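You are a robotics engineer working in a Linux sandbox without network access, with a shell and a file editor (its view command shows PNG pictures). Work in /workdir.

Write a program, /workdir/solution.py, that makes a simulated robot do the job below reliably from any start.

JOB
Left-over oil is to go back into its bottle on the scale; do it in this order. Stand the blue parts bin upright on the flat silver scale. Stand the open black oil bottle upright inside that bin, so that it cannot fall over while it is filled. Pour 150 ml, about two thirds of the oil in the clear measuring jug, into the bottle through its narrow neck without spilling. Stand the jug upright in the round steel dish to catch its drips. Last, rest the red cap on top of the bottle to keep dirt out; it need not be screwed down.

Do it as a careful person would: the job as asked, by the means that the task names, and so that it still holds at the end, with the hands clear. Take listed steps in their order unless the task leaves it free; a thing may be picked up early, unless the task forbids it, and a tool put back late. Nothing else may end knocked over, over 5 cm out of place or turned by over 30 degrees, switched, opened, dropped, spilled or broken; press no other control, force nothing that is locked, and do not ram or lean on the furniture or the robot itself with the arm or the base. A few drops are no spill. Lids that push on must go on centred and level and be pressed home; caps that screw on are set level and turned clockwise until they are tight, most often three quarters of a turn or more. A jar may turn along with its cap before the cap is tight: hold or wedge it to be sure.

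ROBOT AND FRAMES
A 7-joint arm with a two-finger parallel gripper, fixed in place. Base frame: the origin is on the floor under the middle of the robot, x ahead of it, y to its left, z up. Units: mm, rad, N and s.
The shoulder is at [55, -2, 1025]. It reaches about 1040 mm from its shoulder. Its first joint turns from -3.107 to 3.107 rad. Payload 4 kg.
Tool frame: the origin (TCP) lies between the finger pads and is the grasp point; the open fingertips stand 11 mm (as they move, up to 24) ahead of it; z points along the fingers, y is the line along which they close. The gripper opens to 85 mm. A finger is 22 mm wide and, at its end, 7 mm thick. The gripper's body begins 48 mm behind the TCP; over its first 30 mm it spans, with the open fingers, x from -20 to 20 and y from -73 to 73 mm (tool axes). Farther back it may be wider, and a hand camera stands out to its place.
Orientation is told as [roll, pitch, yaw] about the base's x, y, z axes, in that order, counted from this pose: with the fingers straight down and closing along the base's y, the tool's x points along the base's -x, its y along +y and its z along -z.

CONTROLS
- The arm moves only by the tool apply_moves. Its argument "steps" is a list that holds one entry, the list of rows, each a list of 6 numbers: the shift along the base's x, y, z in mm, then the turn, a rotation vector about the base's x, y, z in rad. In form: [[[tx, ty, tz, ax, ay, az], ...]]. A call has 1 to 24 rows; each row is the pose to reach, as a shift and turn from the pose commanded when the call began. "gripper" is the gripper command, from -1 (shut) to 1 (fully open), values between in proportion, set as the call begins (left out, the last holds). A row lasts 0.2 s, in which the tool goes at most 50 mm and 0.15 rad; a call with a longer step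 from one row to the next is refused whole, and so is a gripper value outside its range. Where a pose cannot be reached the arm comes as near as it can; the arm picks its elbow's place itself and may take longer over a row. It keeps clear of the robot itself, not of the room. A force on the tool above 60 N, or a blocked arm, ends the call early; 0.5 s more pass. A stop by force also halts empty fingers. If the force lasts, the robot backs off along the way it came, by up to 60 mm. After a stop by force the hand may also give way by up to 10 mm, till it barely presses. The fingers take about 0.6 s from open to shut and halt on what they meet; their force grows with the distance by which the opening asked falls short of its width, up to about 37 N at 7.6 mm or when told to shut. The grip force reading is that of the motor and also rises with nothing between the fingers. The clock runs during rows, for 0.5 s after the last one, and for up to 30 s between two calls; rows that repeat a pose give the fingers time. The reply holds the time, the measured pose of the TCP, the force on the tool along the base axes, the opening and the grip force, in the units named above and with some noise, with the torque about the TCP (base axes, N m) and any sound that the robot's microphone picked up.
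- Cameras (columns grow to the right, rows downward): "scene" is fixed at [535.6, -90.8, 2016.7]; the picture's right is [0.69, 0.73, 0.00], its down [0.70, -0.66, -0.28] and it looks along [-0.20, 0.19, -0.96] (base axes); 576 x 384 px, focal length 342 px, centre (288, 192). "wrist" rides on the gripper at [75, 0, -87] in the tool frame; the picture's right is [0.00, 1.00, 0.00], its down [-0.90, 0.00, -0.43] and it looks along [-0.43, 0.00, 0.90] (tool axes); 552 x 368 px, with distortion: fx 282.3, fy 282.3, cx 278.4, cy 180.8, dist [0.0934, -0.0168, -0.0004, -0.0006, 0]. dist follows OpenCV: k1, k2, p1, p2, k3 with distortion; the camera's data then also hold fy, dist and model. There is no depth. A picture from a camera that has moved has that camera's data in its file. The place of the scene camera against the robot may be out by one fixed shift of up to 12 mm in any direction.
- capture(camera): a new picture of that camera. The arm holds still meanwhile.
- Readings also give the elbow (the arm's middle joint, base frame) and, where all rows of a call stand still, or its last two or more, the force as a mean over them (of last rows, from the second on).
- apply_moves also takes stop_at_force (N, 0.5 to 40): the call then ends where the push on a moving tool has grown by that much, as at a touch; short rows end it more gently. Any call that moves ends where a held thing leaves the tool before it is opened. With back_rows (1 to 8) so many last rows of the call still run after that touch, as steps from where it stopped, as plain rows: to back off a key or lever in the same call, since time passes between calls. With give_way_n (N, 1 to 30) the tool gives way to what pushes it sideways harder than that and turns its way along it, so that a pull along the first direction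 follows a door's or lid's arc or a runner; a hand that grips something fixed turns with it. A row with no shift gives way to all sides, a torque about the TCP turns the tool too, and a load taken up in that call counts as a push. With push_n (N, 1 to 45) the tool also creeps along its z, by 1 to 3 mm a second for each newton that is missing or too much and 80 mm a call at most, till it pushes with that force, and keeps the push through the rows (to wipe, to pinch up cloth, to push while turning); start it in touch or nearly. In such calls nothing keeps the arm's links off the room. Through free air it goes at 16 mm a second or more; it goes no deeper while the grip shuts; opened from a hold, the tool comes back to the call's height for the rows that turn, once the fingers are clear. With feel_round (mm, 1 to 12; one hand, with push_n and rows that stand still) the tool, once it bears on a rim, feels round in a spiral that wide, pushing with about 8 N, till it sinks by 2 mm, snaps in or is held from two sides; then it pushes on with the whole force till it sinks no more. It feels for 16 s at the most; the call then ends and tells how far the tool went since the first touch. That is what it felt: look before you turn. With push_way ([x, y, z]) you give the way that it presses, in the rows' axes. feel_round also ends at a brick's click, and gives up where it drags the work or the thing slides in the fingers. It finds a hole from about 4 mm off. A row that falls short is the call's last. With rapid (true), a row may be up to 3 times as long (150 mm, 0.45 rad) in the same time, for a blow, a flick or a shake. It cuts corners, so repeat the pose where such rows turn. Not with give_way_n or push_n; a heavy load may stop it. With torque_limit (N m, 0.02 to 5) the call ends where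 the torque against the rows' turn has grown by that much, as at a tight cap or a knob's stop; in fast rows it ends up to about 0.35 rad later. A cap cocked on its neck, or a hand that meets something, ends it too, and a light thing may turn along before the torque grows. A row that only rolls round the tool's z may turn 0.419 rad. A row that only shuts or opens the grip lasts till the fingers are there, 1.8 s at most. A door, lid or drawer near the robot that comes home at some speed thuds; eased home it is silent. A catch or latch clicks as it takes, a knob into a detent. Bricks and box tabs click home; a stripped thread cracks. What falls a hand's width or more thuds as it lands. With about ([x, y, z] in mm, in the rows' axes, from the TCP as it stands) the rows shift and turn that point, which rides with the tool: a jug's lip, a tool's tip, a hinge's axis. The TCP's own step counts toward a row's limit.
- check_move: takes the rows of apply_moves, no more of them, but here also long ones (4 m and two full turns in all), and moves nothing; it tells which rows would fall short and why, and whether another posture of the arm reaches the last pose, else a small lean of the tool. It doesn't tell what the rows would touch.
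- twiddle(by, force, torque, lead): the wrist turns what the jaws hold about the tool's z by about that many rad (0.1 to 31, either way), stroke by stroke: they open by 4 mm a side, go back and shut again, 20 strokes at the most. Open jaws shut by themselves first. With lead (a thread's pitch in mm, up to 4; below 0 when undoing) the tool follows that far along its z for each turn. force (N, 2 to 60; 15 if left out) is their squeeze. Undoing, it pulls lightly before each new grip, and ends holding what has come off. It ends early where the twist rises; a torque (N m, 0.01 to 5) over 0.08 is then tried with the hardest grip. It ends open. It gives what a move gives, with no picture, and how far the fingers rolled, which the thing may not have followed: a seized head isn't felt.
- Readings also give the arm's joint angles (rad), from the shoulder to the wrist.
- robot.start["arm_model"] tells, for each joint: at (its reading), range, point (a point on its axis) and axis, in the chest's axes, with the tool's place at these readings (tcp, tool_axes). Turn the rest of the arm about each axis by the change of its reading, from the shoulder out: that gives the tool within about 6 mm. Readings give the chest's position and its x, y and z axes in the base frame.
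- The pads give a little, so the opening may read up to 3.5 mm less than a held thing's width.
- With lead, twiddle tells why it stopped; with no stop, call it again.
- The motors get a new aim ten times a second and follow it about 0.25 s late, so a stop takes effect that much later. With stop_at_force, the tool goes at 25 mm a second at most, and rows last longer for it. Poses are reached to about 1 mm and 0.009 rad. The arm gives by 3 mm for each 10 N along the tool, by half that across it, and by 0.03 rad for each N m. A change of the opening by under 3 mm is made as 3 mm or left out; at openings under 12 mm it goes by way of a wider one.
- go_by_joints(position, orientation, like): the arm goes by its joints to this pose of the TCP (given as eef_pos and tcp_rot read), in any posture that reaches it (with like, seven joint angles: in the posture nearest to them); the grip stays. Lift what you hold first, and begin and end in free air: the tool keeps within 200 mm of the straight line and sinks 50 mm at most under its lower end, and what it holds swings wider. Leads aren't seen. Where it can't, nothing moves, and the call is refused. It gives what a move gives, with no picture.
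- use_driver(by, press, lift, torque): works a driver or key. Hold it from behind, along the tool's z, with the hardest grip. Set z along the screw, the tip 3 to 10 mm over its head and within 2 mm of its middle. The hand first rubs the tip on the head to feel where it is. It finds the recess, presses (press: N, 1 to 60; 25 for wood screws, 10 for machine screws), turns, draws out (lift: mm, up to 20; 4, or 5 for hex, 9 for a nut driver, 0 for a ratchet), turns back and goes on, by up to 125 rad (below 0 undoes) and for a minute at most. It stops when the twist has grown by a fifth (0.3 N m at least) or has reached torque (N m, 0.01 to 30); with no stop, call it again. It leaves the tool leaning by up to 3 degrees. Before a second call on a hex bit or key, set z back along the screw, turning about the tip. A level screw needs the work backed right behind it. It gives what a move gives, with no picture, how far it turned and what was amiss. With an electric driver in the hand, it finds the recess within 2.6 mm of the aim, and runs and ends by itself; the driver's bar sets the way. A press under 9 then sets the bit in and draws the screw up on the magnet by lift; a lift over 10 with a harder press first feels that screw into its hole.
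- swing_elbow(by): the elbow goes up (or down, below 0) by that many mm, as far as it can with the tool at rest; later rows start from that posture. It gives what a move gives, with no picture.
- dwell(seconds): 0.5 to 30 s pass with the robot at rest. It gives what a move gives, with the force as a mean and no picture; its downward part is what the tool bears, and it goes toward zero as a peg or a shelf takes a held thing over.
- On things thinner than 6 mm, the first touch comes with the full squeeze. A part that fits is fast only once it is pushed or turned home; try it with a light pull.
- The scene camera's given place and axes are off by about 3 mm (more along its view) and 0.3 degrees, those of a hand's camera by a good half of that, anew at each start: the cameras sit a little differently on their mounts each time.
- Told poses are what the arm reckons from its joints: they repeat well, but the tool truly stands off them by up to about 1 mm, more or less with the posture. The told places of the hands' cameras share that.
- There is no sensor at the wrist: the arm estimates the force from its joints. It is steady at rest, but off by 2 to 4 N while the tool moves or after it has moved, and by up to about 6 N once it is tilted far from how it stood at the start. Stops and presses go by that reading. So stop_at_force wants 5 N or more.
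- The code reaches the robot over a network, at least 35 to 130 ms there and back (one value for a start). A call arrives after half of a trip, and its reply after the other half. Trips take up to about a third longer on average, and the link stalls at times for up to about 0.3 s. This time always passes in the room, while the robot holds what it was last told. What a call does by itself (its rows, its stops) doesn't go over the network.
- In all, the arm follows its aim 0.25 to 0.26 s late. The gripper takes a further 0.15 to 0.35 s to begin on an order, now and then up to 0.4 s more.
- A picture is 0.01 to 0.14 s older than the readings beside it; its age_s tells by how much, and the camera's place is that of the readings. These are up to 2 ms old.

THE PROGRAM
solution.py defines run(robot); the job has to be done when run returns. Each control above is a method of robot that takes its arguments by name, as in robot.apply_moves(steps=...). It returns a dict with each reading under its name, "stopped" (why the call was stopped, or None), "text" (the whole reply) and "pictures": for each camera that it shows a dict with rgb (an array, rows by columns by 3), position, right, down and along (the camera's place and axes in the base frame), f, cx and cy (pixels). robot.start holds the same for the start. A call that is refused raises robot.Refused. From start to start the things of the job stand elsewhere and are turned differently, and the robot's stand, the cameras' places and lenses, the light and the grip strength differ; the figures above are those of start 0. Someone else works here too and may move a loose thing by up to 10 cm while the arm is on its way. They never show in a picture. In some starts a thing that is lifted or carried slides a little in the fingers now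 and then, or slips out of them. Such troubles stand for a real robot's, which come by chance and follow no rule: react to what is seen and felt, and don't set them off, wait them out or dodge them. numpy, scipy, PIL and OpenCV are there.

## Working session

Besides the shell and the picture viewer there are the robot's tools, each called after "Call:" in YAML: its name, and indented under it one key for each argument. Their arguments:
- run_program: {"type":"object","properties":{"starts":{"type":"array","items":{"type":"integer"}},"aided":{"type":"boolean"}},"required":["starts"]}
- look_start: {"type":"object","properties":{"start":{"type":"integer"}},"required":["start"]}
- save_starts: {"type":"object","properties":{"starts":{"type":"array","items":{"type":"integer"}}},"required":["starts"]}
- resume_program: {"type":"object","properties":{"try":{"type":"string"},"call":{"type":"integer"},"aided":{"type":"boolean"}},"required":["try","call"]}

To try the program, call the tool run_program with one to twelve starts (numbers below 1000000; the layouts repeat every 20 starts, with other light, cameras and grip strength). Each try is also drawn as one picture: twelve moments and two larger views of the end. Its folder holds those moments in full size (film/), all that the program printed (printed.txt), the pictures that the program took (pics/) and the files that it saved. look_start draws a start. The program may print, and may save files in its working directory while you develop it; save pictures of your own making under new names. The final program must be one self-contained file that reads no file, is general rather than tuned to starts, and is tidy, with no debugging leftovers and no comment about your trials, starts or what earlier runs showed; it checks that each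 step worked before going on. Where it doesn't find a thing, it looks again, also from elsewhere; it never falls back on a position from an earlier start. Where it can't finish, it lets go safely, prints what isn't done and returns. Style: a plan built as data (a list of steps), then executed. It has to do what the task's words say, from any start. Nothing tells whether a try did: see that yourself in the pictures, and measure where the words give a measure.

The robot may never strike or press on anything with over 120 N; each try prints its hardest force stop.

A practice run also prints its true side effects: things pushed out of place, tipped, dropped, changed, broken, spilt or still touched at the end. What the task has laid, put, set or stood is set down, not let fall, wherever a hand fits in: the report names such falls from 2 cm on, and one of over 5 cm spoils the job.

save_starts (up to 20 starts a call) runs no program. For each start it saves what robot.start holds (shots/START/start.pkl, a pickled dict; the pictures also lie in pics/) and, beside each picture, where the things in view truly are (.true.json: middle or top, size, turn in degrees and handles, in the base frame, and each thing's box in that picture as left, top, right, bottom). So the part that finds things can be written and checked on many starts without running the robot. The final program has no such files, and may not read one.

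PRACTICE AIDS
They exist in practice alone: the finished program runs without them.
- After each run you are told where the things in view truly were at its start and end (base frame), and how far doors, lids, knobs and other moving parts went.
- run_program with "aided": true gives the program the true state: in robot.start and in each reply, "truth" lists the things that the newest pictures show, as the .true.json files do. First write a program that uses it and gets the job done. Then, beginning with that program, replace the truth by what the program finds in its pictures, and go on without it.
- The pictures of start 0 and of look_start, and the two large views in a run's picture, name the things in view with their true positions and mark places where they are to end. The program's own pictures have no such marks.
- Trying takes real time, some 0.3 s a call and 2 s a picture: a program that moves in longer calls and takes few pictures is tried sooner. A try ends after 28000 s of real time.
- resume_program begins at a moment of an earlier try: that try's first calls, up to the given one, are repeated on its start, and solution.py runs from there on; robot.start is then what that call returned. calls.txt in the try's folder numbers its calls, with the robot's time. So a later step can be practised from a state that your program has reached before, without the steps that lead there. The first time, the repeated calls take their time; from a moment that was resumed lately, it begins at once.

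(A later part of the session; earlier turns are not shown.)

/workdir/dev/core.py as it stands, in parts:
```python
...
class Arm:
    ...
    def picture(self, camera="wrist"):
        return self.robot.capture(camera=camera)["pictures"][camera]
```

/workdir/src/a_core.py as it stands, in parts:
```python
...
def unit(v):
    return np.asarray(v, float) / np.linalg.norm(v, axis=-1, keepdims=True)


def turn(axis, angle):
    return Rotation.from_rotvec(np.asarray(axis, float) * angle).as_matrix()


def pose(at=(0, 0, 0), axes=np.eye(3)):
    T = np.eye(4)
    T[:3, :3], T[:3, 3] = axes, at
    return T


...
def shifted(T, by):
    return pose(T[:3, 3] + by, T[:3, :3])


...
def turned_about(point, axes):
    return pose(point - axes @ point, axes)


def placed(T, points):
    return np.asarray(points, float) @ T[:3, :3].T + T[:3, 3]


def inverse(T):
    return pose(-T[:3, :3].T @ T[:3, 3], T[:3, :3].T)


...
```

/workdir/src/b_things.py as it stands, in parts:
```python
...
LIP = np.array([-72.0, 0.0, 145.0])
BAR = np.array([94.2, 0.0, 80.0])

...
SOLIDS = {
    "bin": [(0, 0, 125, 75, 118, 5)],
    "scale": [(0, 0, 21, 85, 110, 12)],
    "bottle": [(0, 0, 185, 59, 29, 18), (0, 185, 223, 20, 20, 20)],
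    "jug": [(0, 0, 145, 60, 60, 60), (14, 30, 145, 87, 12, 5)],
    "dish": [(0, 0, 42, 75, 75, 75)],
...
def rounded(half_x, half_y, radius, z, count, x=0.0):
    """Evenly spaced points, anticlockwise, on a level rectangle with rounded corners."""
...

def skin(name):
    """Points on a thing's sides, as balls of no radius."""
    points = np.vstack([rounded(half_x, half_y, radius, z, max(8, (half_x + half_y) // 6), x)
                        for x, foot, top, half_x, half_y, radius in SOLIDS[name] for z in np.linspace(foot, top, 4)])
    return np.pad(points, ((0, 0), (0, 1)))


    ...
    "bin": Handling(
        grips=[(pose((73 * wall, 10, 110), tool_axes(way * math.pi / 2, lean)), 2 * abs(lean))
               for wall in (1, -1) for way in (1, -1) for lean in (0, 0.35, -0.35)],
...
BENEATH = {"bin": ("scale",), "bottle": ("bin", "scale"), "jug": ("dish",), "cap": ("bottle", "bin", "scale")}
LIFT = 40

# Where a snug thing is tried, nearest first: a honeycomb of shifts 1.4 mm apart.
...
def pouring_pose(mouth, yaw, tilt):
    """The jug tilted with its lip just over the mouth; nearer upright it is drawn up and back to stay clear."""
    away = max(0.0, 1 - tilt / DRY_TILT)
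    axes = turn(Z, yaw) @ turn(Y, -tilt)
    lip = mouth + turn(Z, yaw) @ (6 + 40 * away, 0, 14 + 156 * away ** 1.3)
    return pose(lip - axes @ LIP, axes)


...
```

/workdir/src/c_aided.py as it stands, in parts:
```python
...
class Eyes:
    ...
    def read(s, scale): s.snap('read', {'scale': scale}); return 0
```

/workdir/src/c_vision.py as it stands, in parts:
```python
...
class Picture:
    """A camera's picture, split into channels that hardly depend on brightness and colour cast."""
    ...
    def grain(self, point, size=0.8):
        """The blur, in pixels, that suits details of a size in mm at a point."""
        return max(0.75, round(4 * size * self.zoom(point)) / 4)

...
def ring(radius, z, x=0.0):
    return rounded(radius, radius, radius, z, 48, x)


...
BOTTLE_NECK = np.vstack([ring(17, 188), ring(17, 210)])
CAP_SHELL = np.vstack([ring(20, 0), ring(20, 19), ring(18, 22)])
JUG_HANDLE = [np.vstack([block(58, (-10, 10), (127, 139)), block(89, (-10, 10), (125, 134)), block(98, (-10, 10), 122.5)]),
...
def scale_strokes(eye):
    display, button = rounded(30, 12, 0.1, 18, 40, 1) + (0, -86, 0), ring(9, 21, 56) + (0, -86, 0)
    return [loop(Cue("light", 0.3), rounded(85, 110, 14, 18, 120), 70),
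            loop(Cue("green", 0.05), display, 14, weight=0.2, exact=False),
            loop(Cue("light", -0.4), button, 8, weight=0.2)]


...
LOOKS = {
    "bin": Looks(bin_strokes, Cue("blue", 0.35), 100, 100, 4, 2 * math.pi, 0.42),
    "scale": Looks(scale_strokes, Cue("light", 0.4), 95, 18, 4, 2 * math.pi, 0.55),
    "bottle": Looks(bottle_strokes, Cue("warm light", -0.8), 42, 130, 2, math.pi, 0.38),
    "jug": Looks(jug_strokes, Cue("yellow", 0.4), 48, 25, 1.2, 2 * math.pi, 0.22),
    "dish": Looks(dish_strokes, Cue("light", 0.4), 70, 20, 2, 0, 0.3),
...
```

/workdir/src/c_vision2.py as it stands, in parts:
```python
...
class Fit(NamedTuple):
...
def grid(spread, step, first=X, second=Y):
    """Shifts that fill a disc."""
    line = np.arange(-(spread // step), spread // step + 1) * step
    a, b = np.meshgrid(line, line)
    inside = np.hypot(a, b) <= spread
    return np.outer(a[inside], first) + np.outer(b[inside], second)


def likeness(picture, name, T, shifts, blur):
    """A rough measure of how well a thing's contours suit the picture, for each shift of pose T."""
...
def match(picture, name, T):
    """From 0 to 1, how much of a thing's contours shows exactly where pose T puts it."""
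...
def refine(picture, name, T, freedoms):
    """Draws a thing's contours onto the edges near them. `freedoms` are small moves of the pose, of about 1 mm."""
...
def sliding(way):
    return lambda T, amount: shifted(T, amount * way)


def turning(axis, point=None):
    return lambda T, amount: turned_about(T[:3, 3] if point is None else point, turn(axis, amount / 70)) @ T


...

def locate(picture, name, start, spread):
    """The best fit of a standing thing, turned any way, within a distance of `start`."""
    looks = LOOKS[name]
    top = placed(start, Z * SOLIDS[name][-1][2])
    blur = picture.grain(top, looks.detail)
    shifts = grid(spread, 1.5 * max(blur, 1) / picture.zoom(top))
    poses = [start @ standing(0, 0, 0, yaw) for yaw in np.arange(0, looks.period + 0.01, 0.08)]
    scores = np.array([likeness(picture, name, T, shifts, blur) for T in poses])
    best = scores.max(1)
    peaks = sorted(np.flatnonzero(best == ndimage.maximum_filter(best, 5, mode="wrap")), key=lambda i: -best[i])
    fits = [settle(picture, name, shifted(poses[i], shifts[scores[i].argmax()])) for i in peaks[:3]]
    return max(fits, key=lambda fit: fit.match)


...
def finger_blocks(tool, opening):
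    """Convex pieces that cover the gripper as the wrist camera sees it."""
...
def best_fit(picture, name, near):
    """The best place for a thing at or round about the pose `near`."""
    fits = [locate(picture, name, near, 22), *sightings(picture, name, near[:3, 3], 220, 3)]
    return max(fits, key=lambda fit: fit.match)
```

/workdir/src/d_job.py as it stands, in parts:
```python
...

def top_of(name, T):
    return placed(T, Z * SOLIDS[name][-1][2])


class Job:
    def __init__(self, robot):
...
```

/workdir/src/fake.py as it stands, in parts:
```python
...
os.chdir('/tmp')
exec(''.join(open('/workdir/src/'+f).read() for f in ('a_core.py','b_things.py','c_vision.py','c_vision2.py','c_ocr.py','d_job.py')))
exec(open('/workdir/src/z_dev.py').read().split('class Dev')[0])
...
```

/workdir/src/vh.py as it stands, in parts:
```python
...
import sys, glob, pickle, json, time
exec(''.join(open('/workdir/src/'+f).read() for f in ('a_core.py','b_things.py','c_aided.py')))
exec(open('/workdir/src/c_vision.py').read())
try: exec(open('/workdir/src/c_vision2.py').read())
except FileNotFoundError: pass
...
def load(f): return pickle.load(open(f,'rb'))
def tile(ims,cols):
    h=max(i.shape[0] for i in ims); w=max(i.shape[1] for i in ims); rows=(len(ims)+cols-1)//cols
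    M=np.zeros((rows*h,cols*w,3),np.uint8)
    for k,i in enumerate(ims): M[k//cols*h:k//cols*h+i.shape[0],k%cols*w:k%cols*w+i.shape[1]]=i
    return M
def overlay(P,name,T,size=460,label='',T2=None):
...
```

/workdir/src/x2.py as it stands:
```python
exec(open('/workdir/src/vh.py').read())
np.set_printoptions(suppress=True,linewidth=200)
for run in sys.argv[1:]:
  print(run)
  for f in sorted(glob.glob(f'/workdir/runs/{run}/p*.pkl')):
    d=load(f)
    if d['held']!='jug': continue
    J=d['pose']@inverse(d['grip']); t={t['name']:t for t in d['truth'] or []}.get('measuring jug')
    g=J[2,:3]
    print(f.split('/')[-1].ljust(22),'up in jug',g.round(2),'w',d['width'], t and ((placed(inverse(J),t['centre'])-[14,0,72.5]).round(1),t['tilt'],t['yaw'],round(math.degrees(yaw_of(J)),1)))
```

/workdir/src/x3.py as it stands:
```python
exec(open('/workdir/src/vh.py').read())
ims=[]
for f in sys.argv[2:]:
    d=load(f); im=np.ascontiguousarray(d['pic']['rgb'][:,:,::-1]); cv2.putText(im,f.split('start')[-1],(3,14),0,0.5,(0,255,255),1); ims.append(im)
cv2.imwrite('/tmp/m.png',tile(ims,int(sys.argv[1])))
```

View /tmp/m.png

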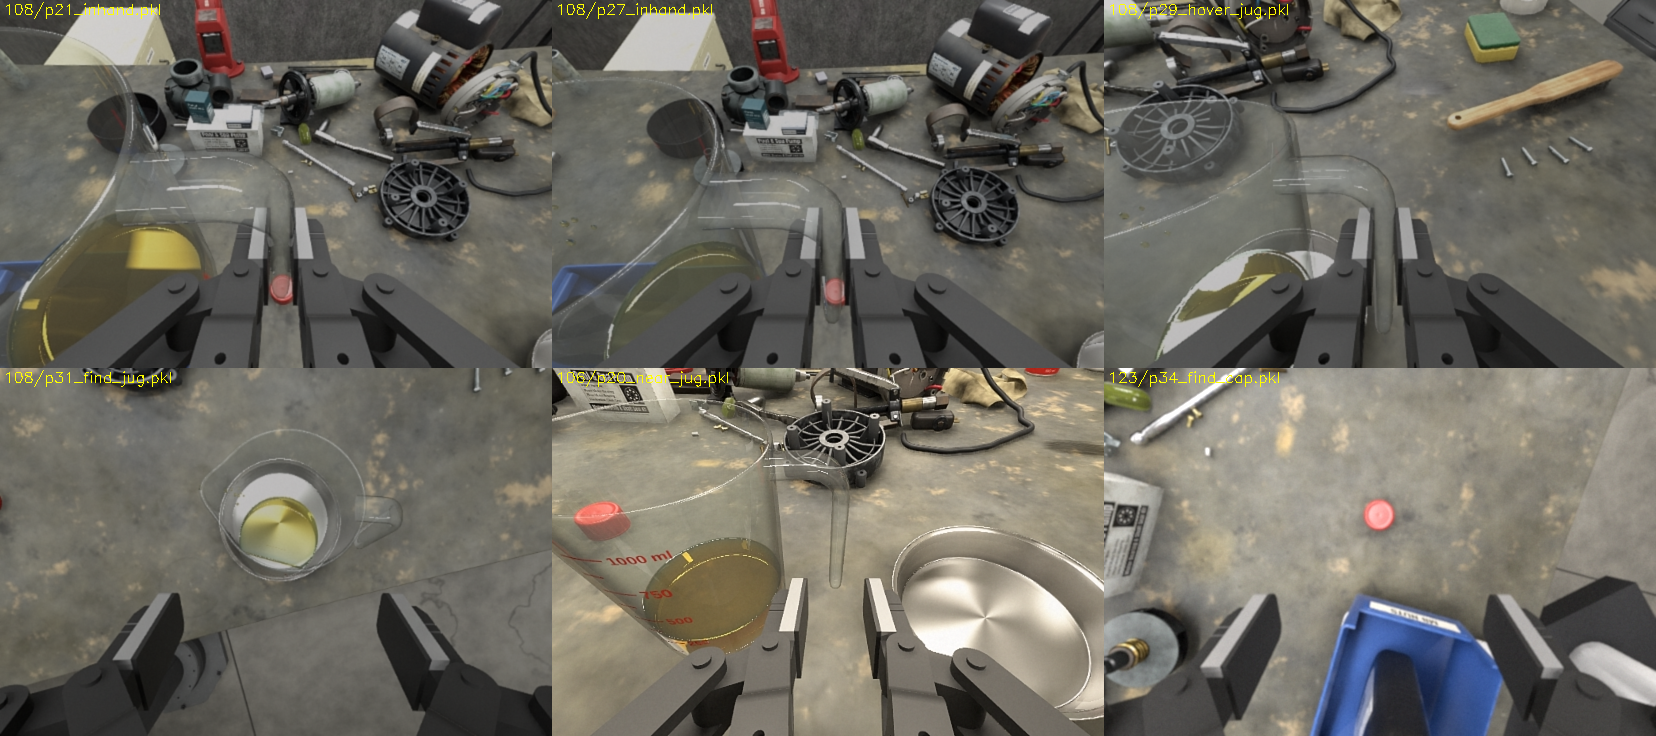

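```bash
cd /workdir/src && python3 x2.py 023_start112 023_start105 023_start107 | cut -c1-130; cat > x4.py <<'E'
exec(open('/workdir/src/vh.py').read())
np.set_printoptions(suppress=True,linewidth=200)
N={'bin': 'parts bin', 'bottle': 'motor oil bottle', 'jug': 'measuring jug', 'cap': 'lid'}
C={'bin':(0,0,62.5),'bottle':(0,0,111.5),'cap':(0,0,11),'jug':(14,0,72.5)}
for run in sorted(glob.glob('/workdir/runs/02[2-9]_*')):
  out=run[-3:]
  for f in sorted(glob.glob(run+'/p*hover*[a-z][a-z].pkl')):
    d=load(f); n=d['held']
    J=d['pose']@inverse(d['grip']); t={t['name']:t for t in d['truth'] or []}.get(N[n])
    if t: out+=f" | {n} {(placed(inverse(J),t['centre'])-C[n]).round(0)} {t['tilt']} w{d['width']}"
  print(out)
E
python3 x4.py
```

```text
023_start112
p21_inhand.pkl         up in jug [-0.  0.  1.] w 9.9 (array([-0.3, -0.3,  1.5]), 0, 3.0, 0.3)
p22_pour_s.pkl         up in jug [ 0.93 -0.    0.36] w 9.9 (array([-1.4,  1.5, -0.1]), 69, 8.0, 1.0)
p23_inhand.pkl         up in jug [-0. -0.  1.] w 9.9 (array([-0.8, -1.1,  1. ]), 1, 3.0, -0.1)
p24_read.pkl           up in jug [-0.57 -0.    0.82] w 9.9 (array([-0.8, -2.7, -4.3]), 34, 33.0, 30.1)
p25_inhand.pkl         up in jug [0. 0. 1.] w 9.9 (array([-0.9, -2.5,  0.6]), 2, 3.0, 0.1)
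p26_pour_s.pkl         up in jug [0.97 0.   0.25] w 9.9 (array([-2.2, -0.9,  0.2]), 76, 12.0, -0.3)
p27_inhand.pkl         up in jug [0. 0. 1.] w 9.9 (array([-0.5, -2.9,  0.9]), 2, 3.0, 0.0)
p28_read.pkl           up in jug [-0.56 -0.    0.83] w 9.9 (array([-1.1, -1.4, -4.5]), 34, 33.0, 29.8)
p29_hover_jug.pkl      up in jug [-0.01  0.    1.  ] w 9.9 (array([ -1.6,  -3.4, -11.7]), 3, -38.0, -40.1)
p30_hover_jug_s.pkl    up in jug [-0.01  0.    1.  ] w 9.9 (array([ -1.6,  -3.4, -11.7]), 3, -38.0, -40.1)
023_start105
p21_inhand.pkl         up in jug [-0.    0.01  1.  ] w 10.1 (array([-1.8,  1.5, -0.4]), 0, -13.0, -14.9)
p22_pour_s.pkl         up in jug [0.94 0.   0.35] w 9.5 (array([-1.2, -0.4, -0.5]), 69, -15.0, -15.1)
p23_inhand.pkl         up in jug [-0.  0.  1.] w 9.5 (array([-1.9, -1. , -0. ]), 0, -15.0, -15.1)
p24_read.pkl           up in jug [-0.57 -0.    0.82] w 9.5 (array([-0.7,  0. , -0.4]), 34, 15.0, 14.7)
p25_inhand.pkl         up in jug [-0.  0.  1.] w 9.5 (array([-1.8, -0.6,  0.3]), 0, -15.0, -15.2)
p26_pour_s.pkl         up in jug [ 0.97 -0.    0.24] w 9.5 (array([-0.8, -0.4,  1.7]), 76, -12.0, -14.3)
p27_inhand.pkl         up in jug [-0. -0.  1.] w 9.5 (array([-1.4, -1.2,  0.4]), 1, -15.0, -15.3)
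p28_read.pkl           up in jug [-0.57 -0.    0.82] w 9.5 (array([-1.1, -0.7, -0.1]), 35, 16.0, 14.8)
p29_hover_jug.pkl      up in jug [-0.01  0.    1.  ] w 9.5 (array([-2.1, -5.6, -4.9]), 0, -42.0, -40.3)
p30_hover_jug_s.pkl    up in jug [-0.01  0.    1.  ] w 9.5 (array([-2.1, -5.6, -4.9]), 0, -42.0, -40.3)
023_start107
p21_inhand.pkl         up in jug [0. 0. 1.] w 9.9 (array([-1.6,  1.8,  0.4]), 1, -13.0, -14.9)
p22_pour_s.pkl         up in jug [ 0.93 -0.    0.36] w 9.9 (array([-0.9,  1.3,  1.4]), 69, -9.0, -14.7)
p23_inhand.pkl         up in jug [-0.  0.  1.] w 9.9 (array([-1.8,  1.7,  0.8]), 1, -13.0, -14.9)
p24_read.pkl           up in jug [-0.56 -0.    0.83] w 9.9 (array([-1.9,  0.8,  0.6]), 34, 18.0, 14.9)
p25_inhand.pkl         up in jug [0. 0. 1.] w 9.9 (array([-1. ,  0.7,  0.3]), 0, -12.0, -15.0)
p26_pour_s.pkl         up in jug [ 0.97 -0.    0.24] w 9.9 (array([-0.7,  1.7,  2. ]), 76, -4.0, -14.4)
p27_inhand.pkl         up in jug [-0.  0.  1.] w 9.9 (array([-1. ,  1.2,  0.3]), 0, -13.0, -15.2)
p28_read.pkl           up in jug [-0.56 -0.    0.83] w 9.9 (array([-1.5,  0.5,  0.4]), 34, 18.0, 15.1)
p29_hover_jug.pkl      up in jug [-0. -0.  1.] w 9.9 (array([-1.3,  1.5,  0.4]), 1, -37.0, -40.1)
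p30_hover_jug_s.pkl    up in jug [-0. -0.  1.] w 9.9 (array([-1.3,  1.5,  0.4]), 1, -37.0, -40.1)
100 | bin [ 2. -1. -3.] 2 w2.8 | bottle [-0.  1. -9.] 0 w32.8 | jug [-1. -3.  0.] 0 w9.6 | cap [0. 0. 0.] 2 w39.2
101 | bin [ 1.  2. -2.] 2 w2.7 | bottle [-0.  0. -3.] 1 w32.8 | jug [0. 1. 0.] 0 w10.0 | cap [ 0.  1. -0.] 0 w39.6
102 | bin [ 2. -0. -3.] 2 w2.8 | bottle [-0. -0. -3.] 0 w32.8 | jug [-1.  9.  1.] 1 w10.0 | cap [0. 0. 0.] 1 w39.2
103 | bin [ 1.  2. -2.] 2 w2.9 | bottle [ 1. -0. -3.] 0 w32.9 | jug [-1. 11.  0.] 0 w10.0 | cap [0. 1. 1.] 0 w39.1
104 | bin [ 1. -2. -3.] 2 w2.9 | bottle [ 1. -2. -2.] 1 w32.8 | jug [-1. -0.  1.] 0 w9.9 | cap [-0. -1. -0.] 0 w39.1
105 | bin [ 2.  1. -8.] 2 w3.1 | bottle [ 3. -3. -1.] 0 w32.8 | jug [-2. -6. -5.] 0 w9.5 | cap [-1. -0.  0.] 0 w39.2
106 | bin [ 1. -2. -3.] 2 w2.9 | bottle [-0.  0. -2.] 0 w34.0 | jug [-1.  5.  1.] 0 w10.1 | cap [ 0.  1. -1.] 0 w39.2
107 | bin [ 2. -1. -3.] 2 w2.7 | bottle [ 2. -0. -3.] 1 w32.7 | jug [-1.  1.  0.] 1 w9.9 | cap [-1.  1.  1.] 0 w39.3
108 | bin [ 1. -1. -9.] 2 w2.9 | bottle [ 0. -1. -1.] 0 w34.0 | jug [-1.  2. -9.] 22 w10.1
109
110 | bin [ 1.  1. -4.] 2 w2.8 | bottle [-0. -1. -1.] 1 w34.0 | jug [ 0. -0.  1.] 0 w10.0 | cap [-0.  1.  0.] 0 w39.2
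111 | bin [ 1. -0. -3.] 2 w2.7 | bottle [ 0. -2. -1.] 1 w34.0 | jug [-0.  0.  0.] 0 w10.1 | cap [ 0. -0. -1.] 0 w39.7
112 | bin [  4.  -2. -33.] 5 w3.3 | bottle [ 0. -2. -2.] 1 w32.8 | jug [ -2.  -3. -12.] 3 w9.9 | cap [ 1. -2. -1.] 0 w39.2
113 | bin [ 1.  2. -3.] 2 w2.8 | bottle [ 1. -2. -2.] 1 w32.8 | jug [-0. -0.  0.] 0 w10.0 | cap [-0. -0.  1.] 0 w39.2
122 | bin [ 1. -2. -3.] 2 w2.8 | bottle [-2.  3. -1.] 1 w32.9 | jug [-0. -2. -0.] 0 w9.9 | cap [-0. -0.  1.] 0 w39.1
123 | bin [ 1.  0. -3.] 2 w2.8 | bottle [ 0. -2. -3.] 1 w32.8 | jug [ 1.  1. -1.] 0 w10.1 | cap [ 1. -0.  0.] 0 w39.2
```

```bash
cd /workdir/src && export OMP_NUM_THREADS=1 && cat > x5.py <<'E'
exec(open('/workdir/src/vh.py').read())
np.set_printoptions(suppress=True,linewidth=200)
import re
S={}
for f in sorted(glob.glob('/workdir/runs/02[23]_*/p*find_*[a-z][a-z].pkl')):
    if '108' in f and int(re.search(r'/p(\d+)',f)[1])>30: continue
    d=load(f); name=f.split('find_')[1][:-4]; G=d['all'][name]
    P=Picture(d['pic'],finger_blocks(d['pose'],d['width']))
    sight = unit(placed(G, Z * SOLIDS[name][-1][2]) - P.eye)
    F=refine(P,name,G,[sliding(X), sliding(Y), sliding(sight / 2)] + [turning(Z)] * bool(LOOKS[name].period))
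    S.setdefault((name,round(G[2,3]-860,-1)),[]).append(((F[2,3]-G[2,3])/sight[2],match(P,name,F)))
for k,v in sorted(S.items()):
    v=np.array(v); print(k,len(v),'sunk mean %.1f sd %.1f min %.1f max %.1f'%(v[:,0].mean(),v[:,0].std(),v[:,0].min(),v[:,0].max()),'match',v[:,1].min().round(2),np.median(v[:,1]).round(2))
E
python3 x5.py; R=/workdir/runs; python3 x3.py 3 $R/023_start104/p07_find_bin.pkl $R/023_start105/p07_find_bin.pkl $R/023_start111/p07_find_bin.pkl
```

```text
('bin', np.float64(0.0)) 16 sunk mean 0.6 sd 2.4 min -4.3 max 5.3 match 0.61 0.74
('bin', np.float64(20.0)) 30 sunk mean 2.2 sd 2.4 min -3.0 max 6.5 match 0.59 0.69
('bottle', np.float64(0.0)) 15 sunk mean -0.6 sd 2.0 min -5.4 max 2.9 match 0.66 0.72
('bottle', np.float64(20.0)) 75 sunk mean 2.0 sd 2.1 min -2.6 max 6.2 match 0.49 0.58
('cap', np.float64(0.0)) 30 sunk mean -6.7 sd 3.4 min -13.0 max -1.1 match 0.8 0.95
('cap', np.float64(230.0)) 14 sunk mean -0.8 sd 2.2 min -5.6 max 3.4 match 0.96 0.97
('dish', np.float64(0.0)) 16 sunk mean -0.4 sd 2.2 min -5.3 max 3.1 match 0.72 0.78
('jug', np.float64(0.0)) 16 sunk mean 2.4 sd 2.0 min -2.0 max 5.9 match 0.7 0.78
('jug', np.float64(10.0)) 14 sunk mean 3.0 sd 2.3 min -1.8 max 7.0 match 0.43 0.53
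('scale', np.float64(0.0)) 16 sunk mean 5.4 sd 2.3 min 0.8 max 10.0 match 0.79 0.87
```

View /tmp/m.png

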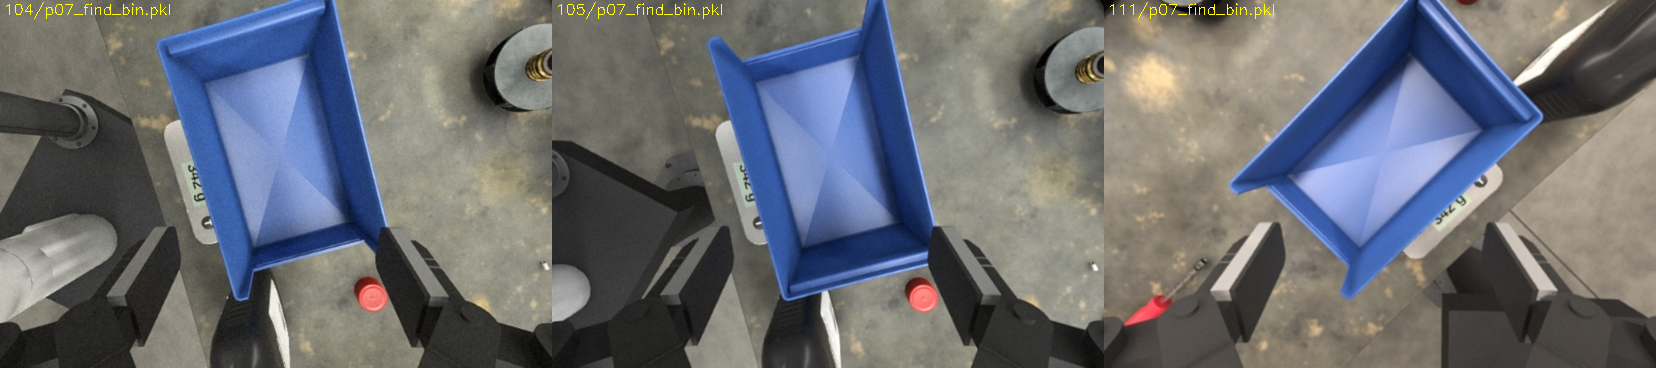

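```bash
cd /workdir/src && export OMP_NUM_THREADS=1 && cp *.py old/ 2>/dev/null; python3 - <<'E'
def sub(fn,*pairs):
    s=open(fn).read()
    for a,b in zip(pairs[::2],pairs[1::2]):
        if isinstance(a,tuple):
            i=s.index(a[0]); j=s.index(a[1],i); s=s[:i]+b+s[j:]
        else:
            assert s.count(a)==1,(fn,a,s.count(a)); s=s.replace(a,b)
    open(fn,'w').write(s)
sub('b_things.py',
"BAR = np.array([94.2, 0.0, 80.0])","BAR = np.array([93.5, 0.0, 66.0])",
"pose((73 * wall, 10, 110)","pose((73 * wall, 10, 96)",
"156 * away","171 * away",
"LIFT = 40\n","LIFT, HOVER = 40, 45\n",
)
sub('c_vision.py',"CAP_SHELL = np.vstack([ring(20, 0), ring(20, 19), ring(18, 22)])","CAP_SHELL = np.vstack([ring(20.3, 0), ring(20.3, 19), ring(18.3, 22)])",
"rounded(85, 110, 14, 18, 120)","rounded(84, 108.6, 14, 18, 120)")
sub('c_vision2.py',
("def turning(axis, point=None):","def locate("),
'''def turning(axis):
    return lambda T, amount: turned_about(T[:3, 3], turn(axis, amount / 70)) @ T


def settle(picture, name, T):
    """The fit of a standing thing at about pose T. Its distance is left free, as the camera's place is not exact."""
    sight = top_of(name, T) - picture.eye
    freedoms = [sliding(X), sliding(Y), sliding(unit(sight) / 2)] + [turning(Z)] * bool(LOOKS[name].period)
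    fitted = refine(picture, name, T, freedoms)
    sunk = sight * (fitted[2, 3] - T[2, 3]) / sight[2]
    off_level = np.linalg.norm(sunk) / (6 + 0.025 * np.linalg.norm(sight))
    return Fit(match(picture, name, fitted) / (1 + off_level ** 4), shifted(fitted, -sunk))


def leaning(picture, name, T):
    """The best fit of a thing that leans, as on an edge, with its top about where pose T puts it."""
    top = top_of(name, T)
    blur, shifts = picture.grain(top, LOOKS[name].detail), grid(15, 2.5)
    poses = [turned_about(top, turn(turn(Z, way) @ X, angle)) @ shifted(T, 50 * angle * Z)
             for way in all_round(12) for angle in (0.1, 0.2)]
    scores = np.array([likeness(picture, name, S, shifts, blur) for S in poses])
    freedoms = [free(axis) for free in (sliding, turning) for axis in (X, Y, Z)]
    fits = [refine(picture, name, refine(picture, name, shifted(poses[i], shifts[scores[i].argmax()]), freedoms), freedoms)
            for i in np.argsort(-scores.max(1))[:3]]
    return max((Fit(match(picture, name, S), S) for S in fits), key=lambda fit: fit.match)


''',
"    top = placed(start, Z * SOLIDS[name][-1][2])\n","    top = top_of(name, start)\n",
)
sub('b_things.py','def skin(name):','''def top_of(name, T):
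    return placed(T, Z * SOLIDS[name][-1][2])


def skin(name):''')
sub('d_job.py','''def top_of(name, T):
    return placed(T, Z * SOLIDS[name][-1][2])


''','')
E
cat > x6.py <<'E'
exec(open('/workdir/src/vh.py').read())
np.set_printoptions(suppress=True,linewidth=200)
ims=[]
for f in sys.argv[1:]:
    d=load(f); name=f.split('find_')[1][:-4]; G=d['all'][name]
    P=Picture(d['pic'],finger_blocks(d['pose'],d['width'])); t=time.time()
    F=best_fit(P,name,d['scene'][name]); t1=time.time(); L=leaning(P,name,F.pose)
    tr={t['name']:t for t in d['truth']}[{'jug':'measuring jug','bin':'parts bin'}[name]]
    print(f[-25:],'upright %.2f lean %.2f'%(F.match,L.match),'tilt %.0f'%math.degrees(math.acos(L.pose[2,2])),tr['tilt'],'centre err',(placed(L.pose,{'jug':(14,0,72.5),'bin':(0,0,62.5)}[name])-tr['centre']).round(1),round(t1-t,1),round(time.time()-t1,1))
    ims.append(overlay(P,name,L.pose,400))
cv2.imwrite('/tmp/m.png',tile(ims[:4],4))
E
R=/workdir/runs; python3 x6.py $R/023_start108/p31_find_jug.pkl $R/023_start10[4-7]/p3[0-9]_find_jug.pkl $R/023_start11?/p18_find_jug.pkl $R/023_start11?/p07_find_bin.pkl 2>&1 | tail -20
```

```text
start108/p31_find_jug.pkl upright 0.18 lean 0.23 tilt 5 19 centre err [-7.3  5.5 -9.2] 1.5 0.1
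start104/p31_find_jug.pkl upright 0.60 lean 0.63 tilt 1 0 centre err [ 0.6  2.  -3.3] 2.1 0.1
start105/p31_find_jug.pkl upright 0.53 lean 0.55 tilt 1 0 centre err [-1.4 -0.7 -3.6] 2.0 0.1
start106/p37_find_jug.pkl upright 0.63 lean 0.64 tilt 0 0 centre err [-0.3 -2.5 -3.8] 2.2 0.1
start107/p31_find_jug.pkl upright 0.56 lean 0.56 tilt 1 0 centre err [0.8 0.7 2.2] 1.2 0.1
start110/p18_find_jug.pkl upright 0.66 lean 0.71 tilt 0 0 centre err [-0.5  1.9 -5.3] 2.3 0.1
start111/p18_find_jug.pkl upright 0.74 lean 0.77 tilt 0 0 centre err [-0.6 -0.1 -1.6] 2.9 0.1
start112/p18_find_jug.pkl upright 0.79 lean 0.81 tilt 0 0 centre err [-0.3  1.6 -3.9] 2.6 0.1
start113/p18_find_jug.pkl upright 0.74 lean 0.77 tilt 0 0 centre err [ 0.2  0.5 -1.9] 3.1 0.1
start110/p07_find_bin.pkl upright 0.63 lean 0.67 tilt 1 0 centre err [-1.  -0.5 -6.3] 0.3 0.1
start111/p07_find_bin.pkl upright 0.69 lean 0.70 tilt 3 0 centre err [-1.5 -2.8 -1.6] 0.3 0.1
start112/p07_find_bin.pkl upright 0.67 lean 0.65 tilt 2 0 centre err [-2.2  0.6 -3.2] 0.3 0.1
start113/p07_find_bin.pkl upright 0.61 lean 0.63 tilt 1 0 centre err [-4.2 -0.1 -4.4] 0.3 0.1
```

```bash
cd /workdir/src && export OMP_NUM_THREADS=1 && sed -i 's/grid(15, 2.5)/grid(40, 2)/; s/for angle in (0.1, 0.2)\]/for angle in (0.1, 0.2, 0.3)]/' c_vision2.py && R=/workdir/runs; python3 x6.py $R/023_start108/p31_find_jug.pkl $R/023_start10[4-5]/p3[0-9]_find_jug.pkl $R/023_start110/p07_find_bin.pkl 2>&1 | tail -20
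```

```text
start108/p31_find_jug.pkl upright 0.18 lean 0.26 tilt 17 19 centre err [ 5.5 15.9 -1.4] 1.6 0.8
start104/p31_find_jug.pkl upright 0.60 lean 0.63 tilt 1 0 centre err [ 0.7  2.  -3.2] 2.1 0.7
start105/p31_find_jug.pkl upright 0.53 lean 0.55 tilt 1 0 centre err [-1.4 -0.7 -3.6] 2.0 0.7
start110/p07_find_bin.pkl upright 0.63 lean 0.67 tilt 1 0 centre err [-1.  -0.5 -6.3] 0.3 0.3
```

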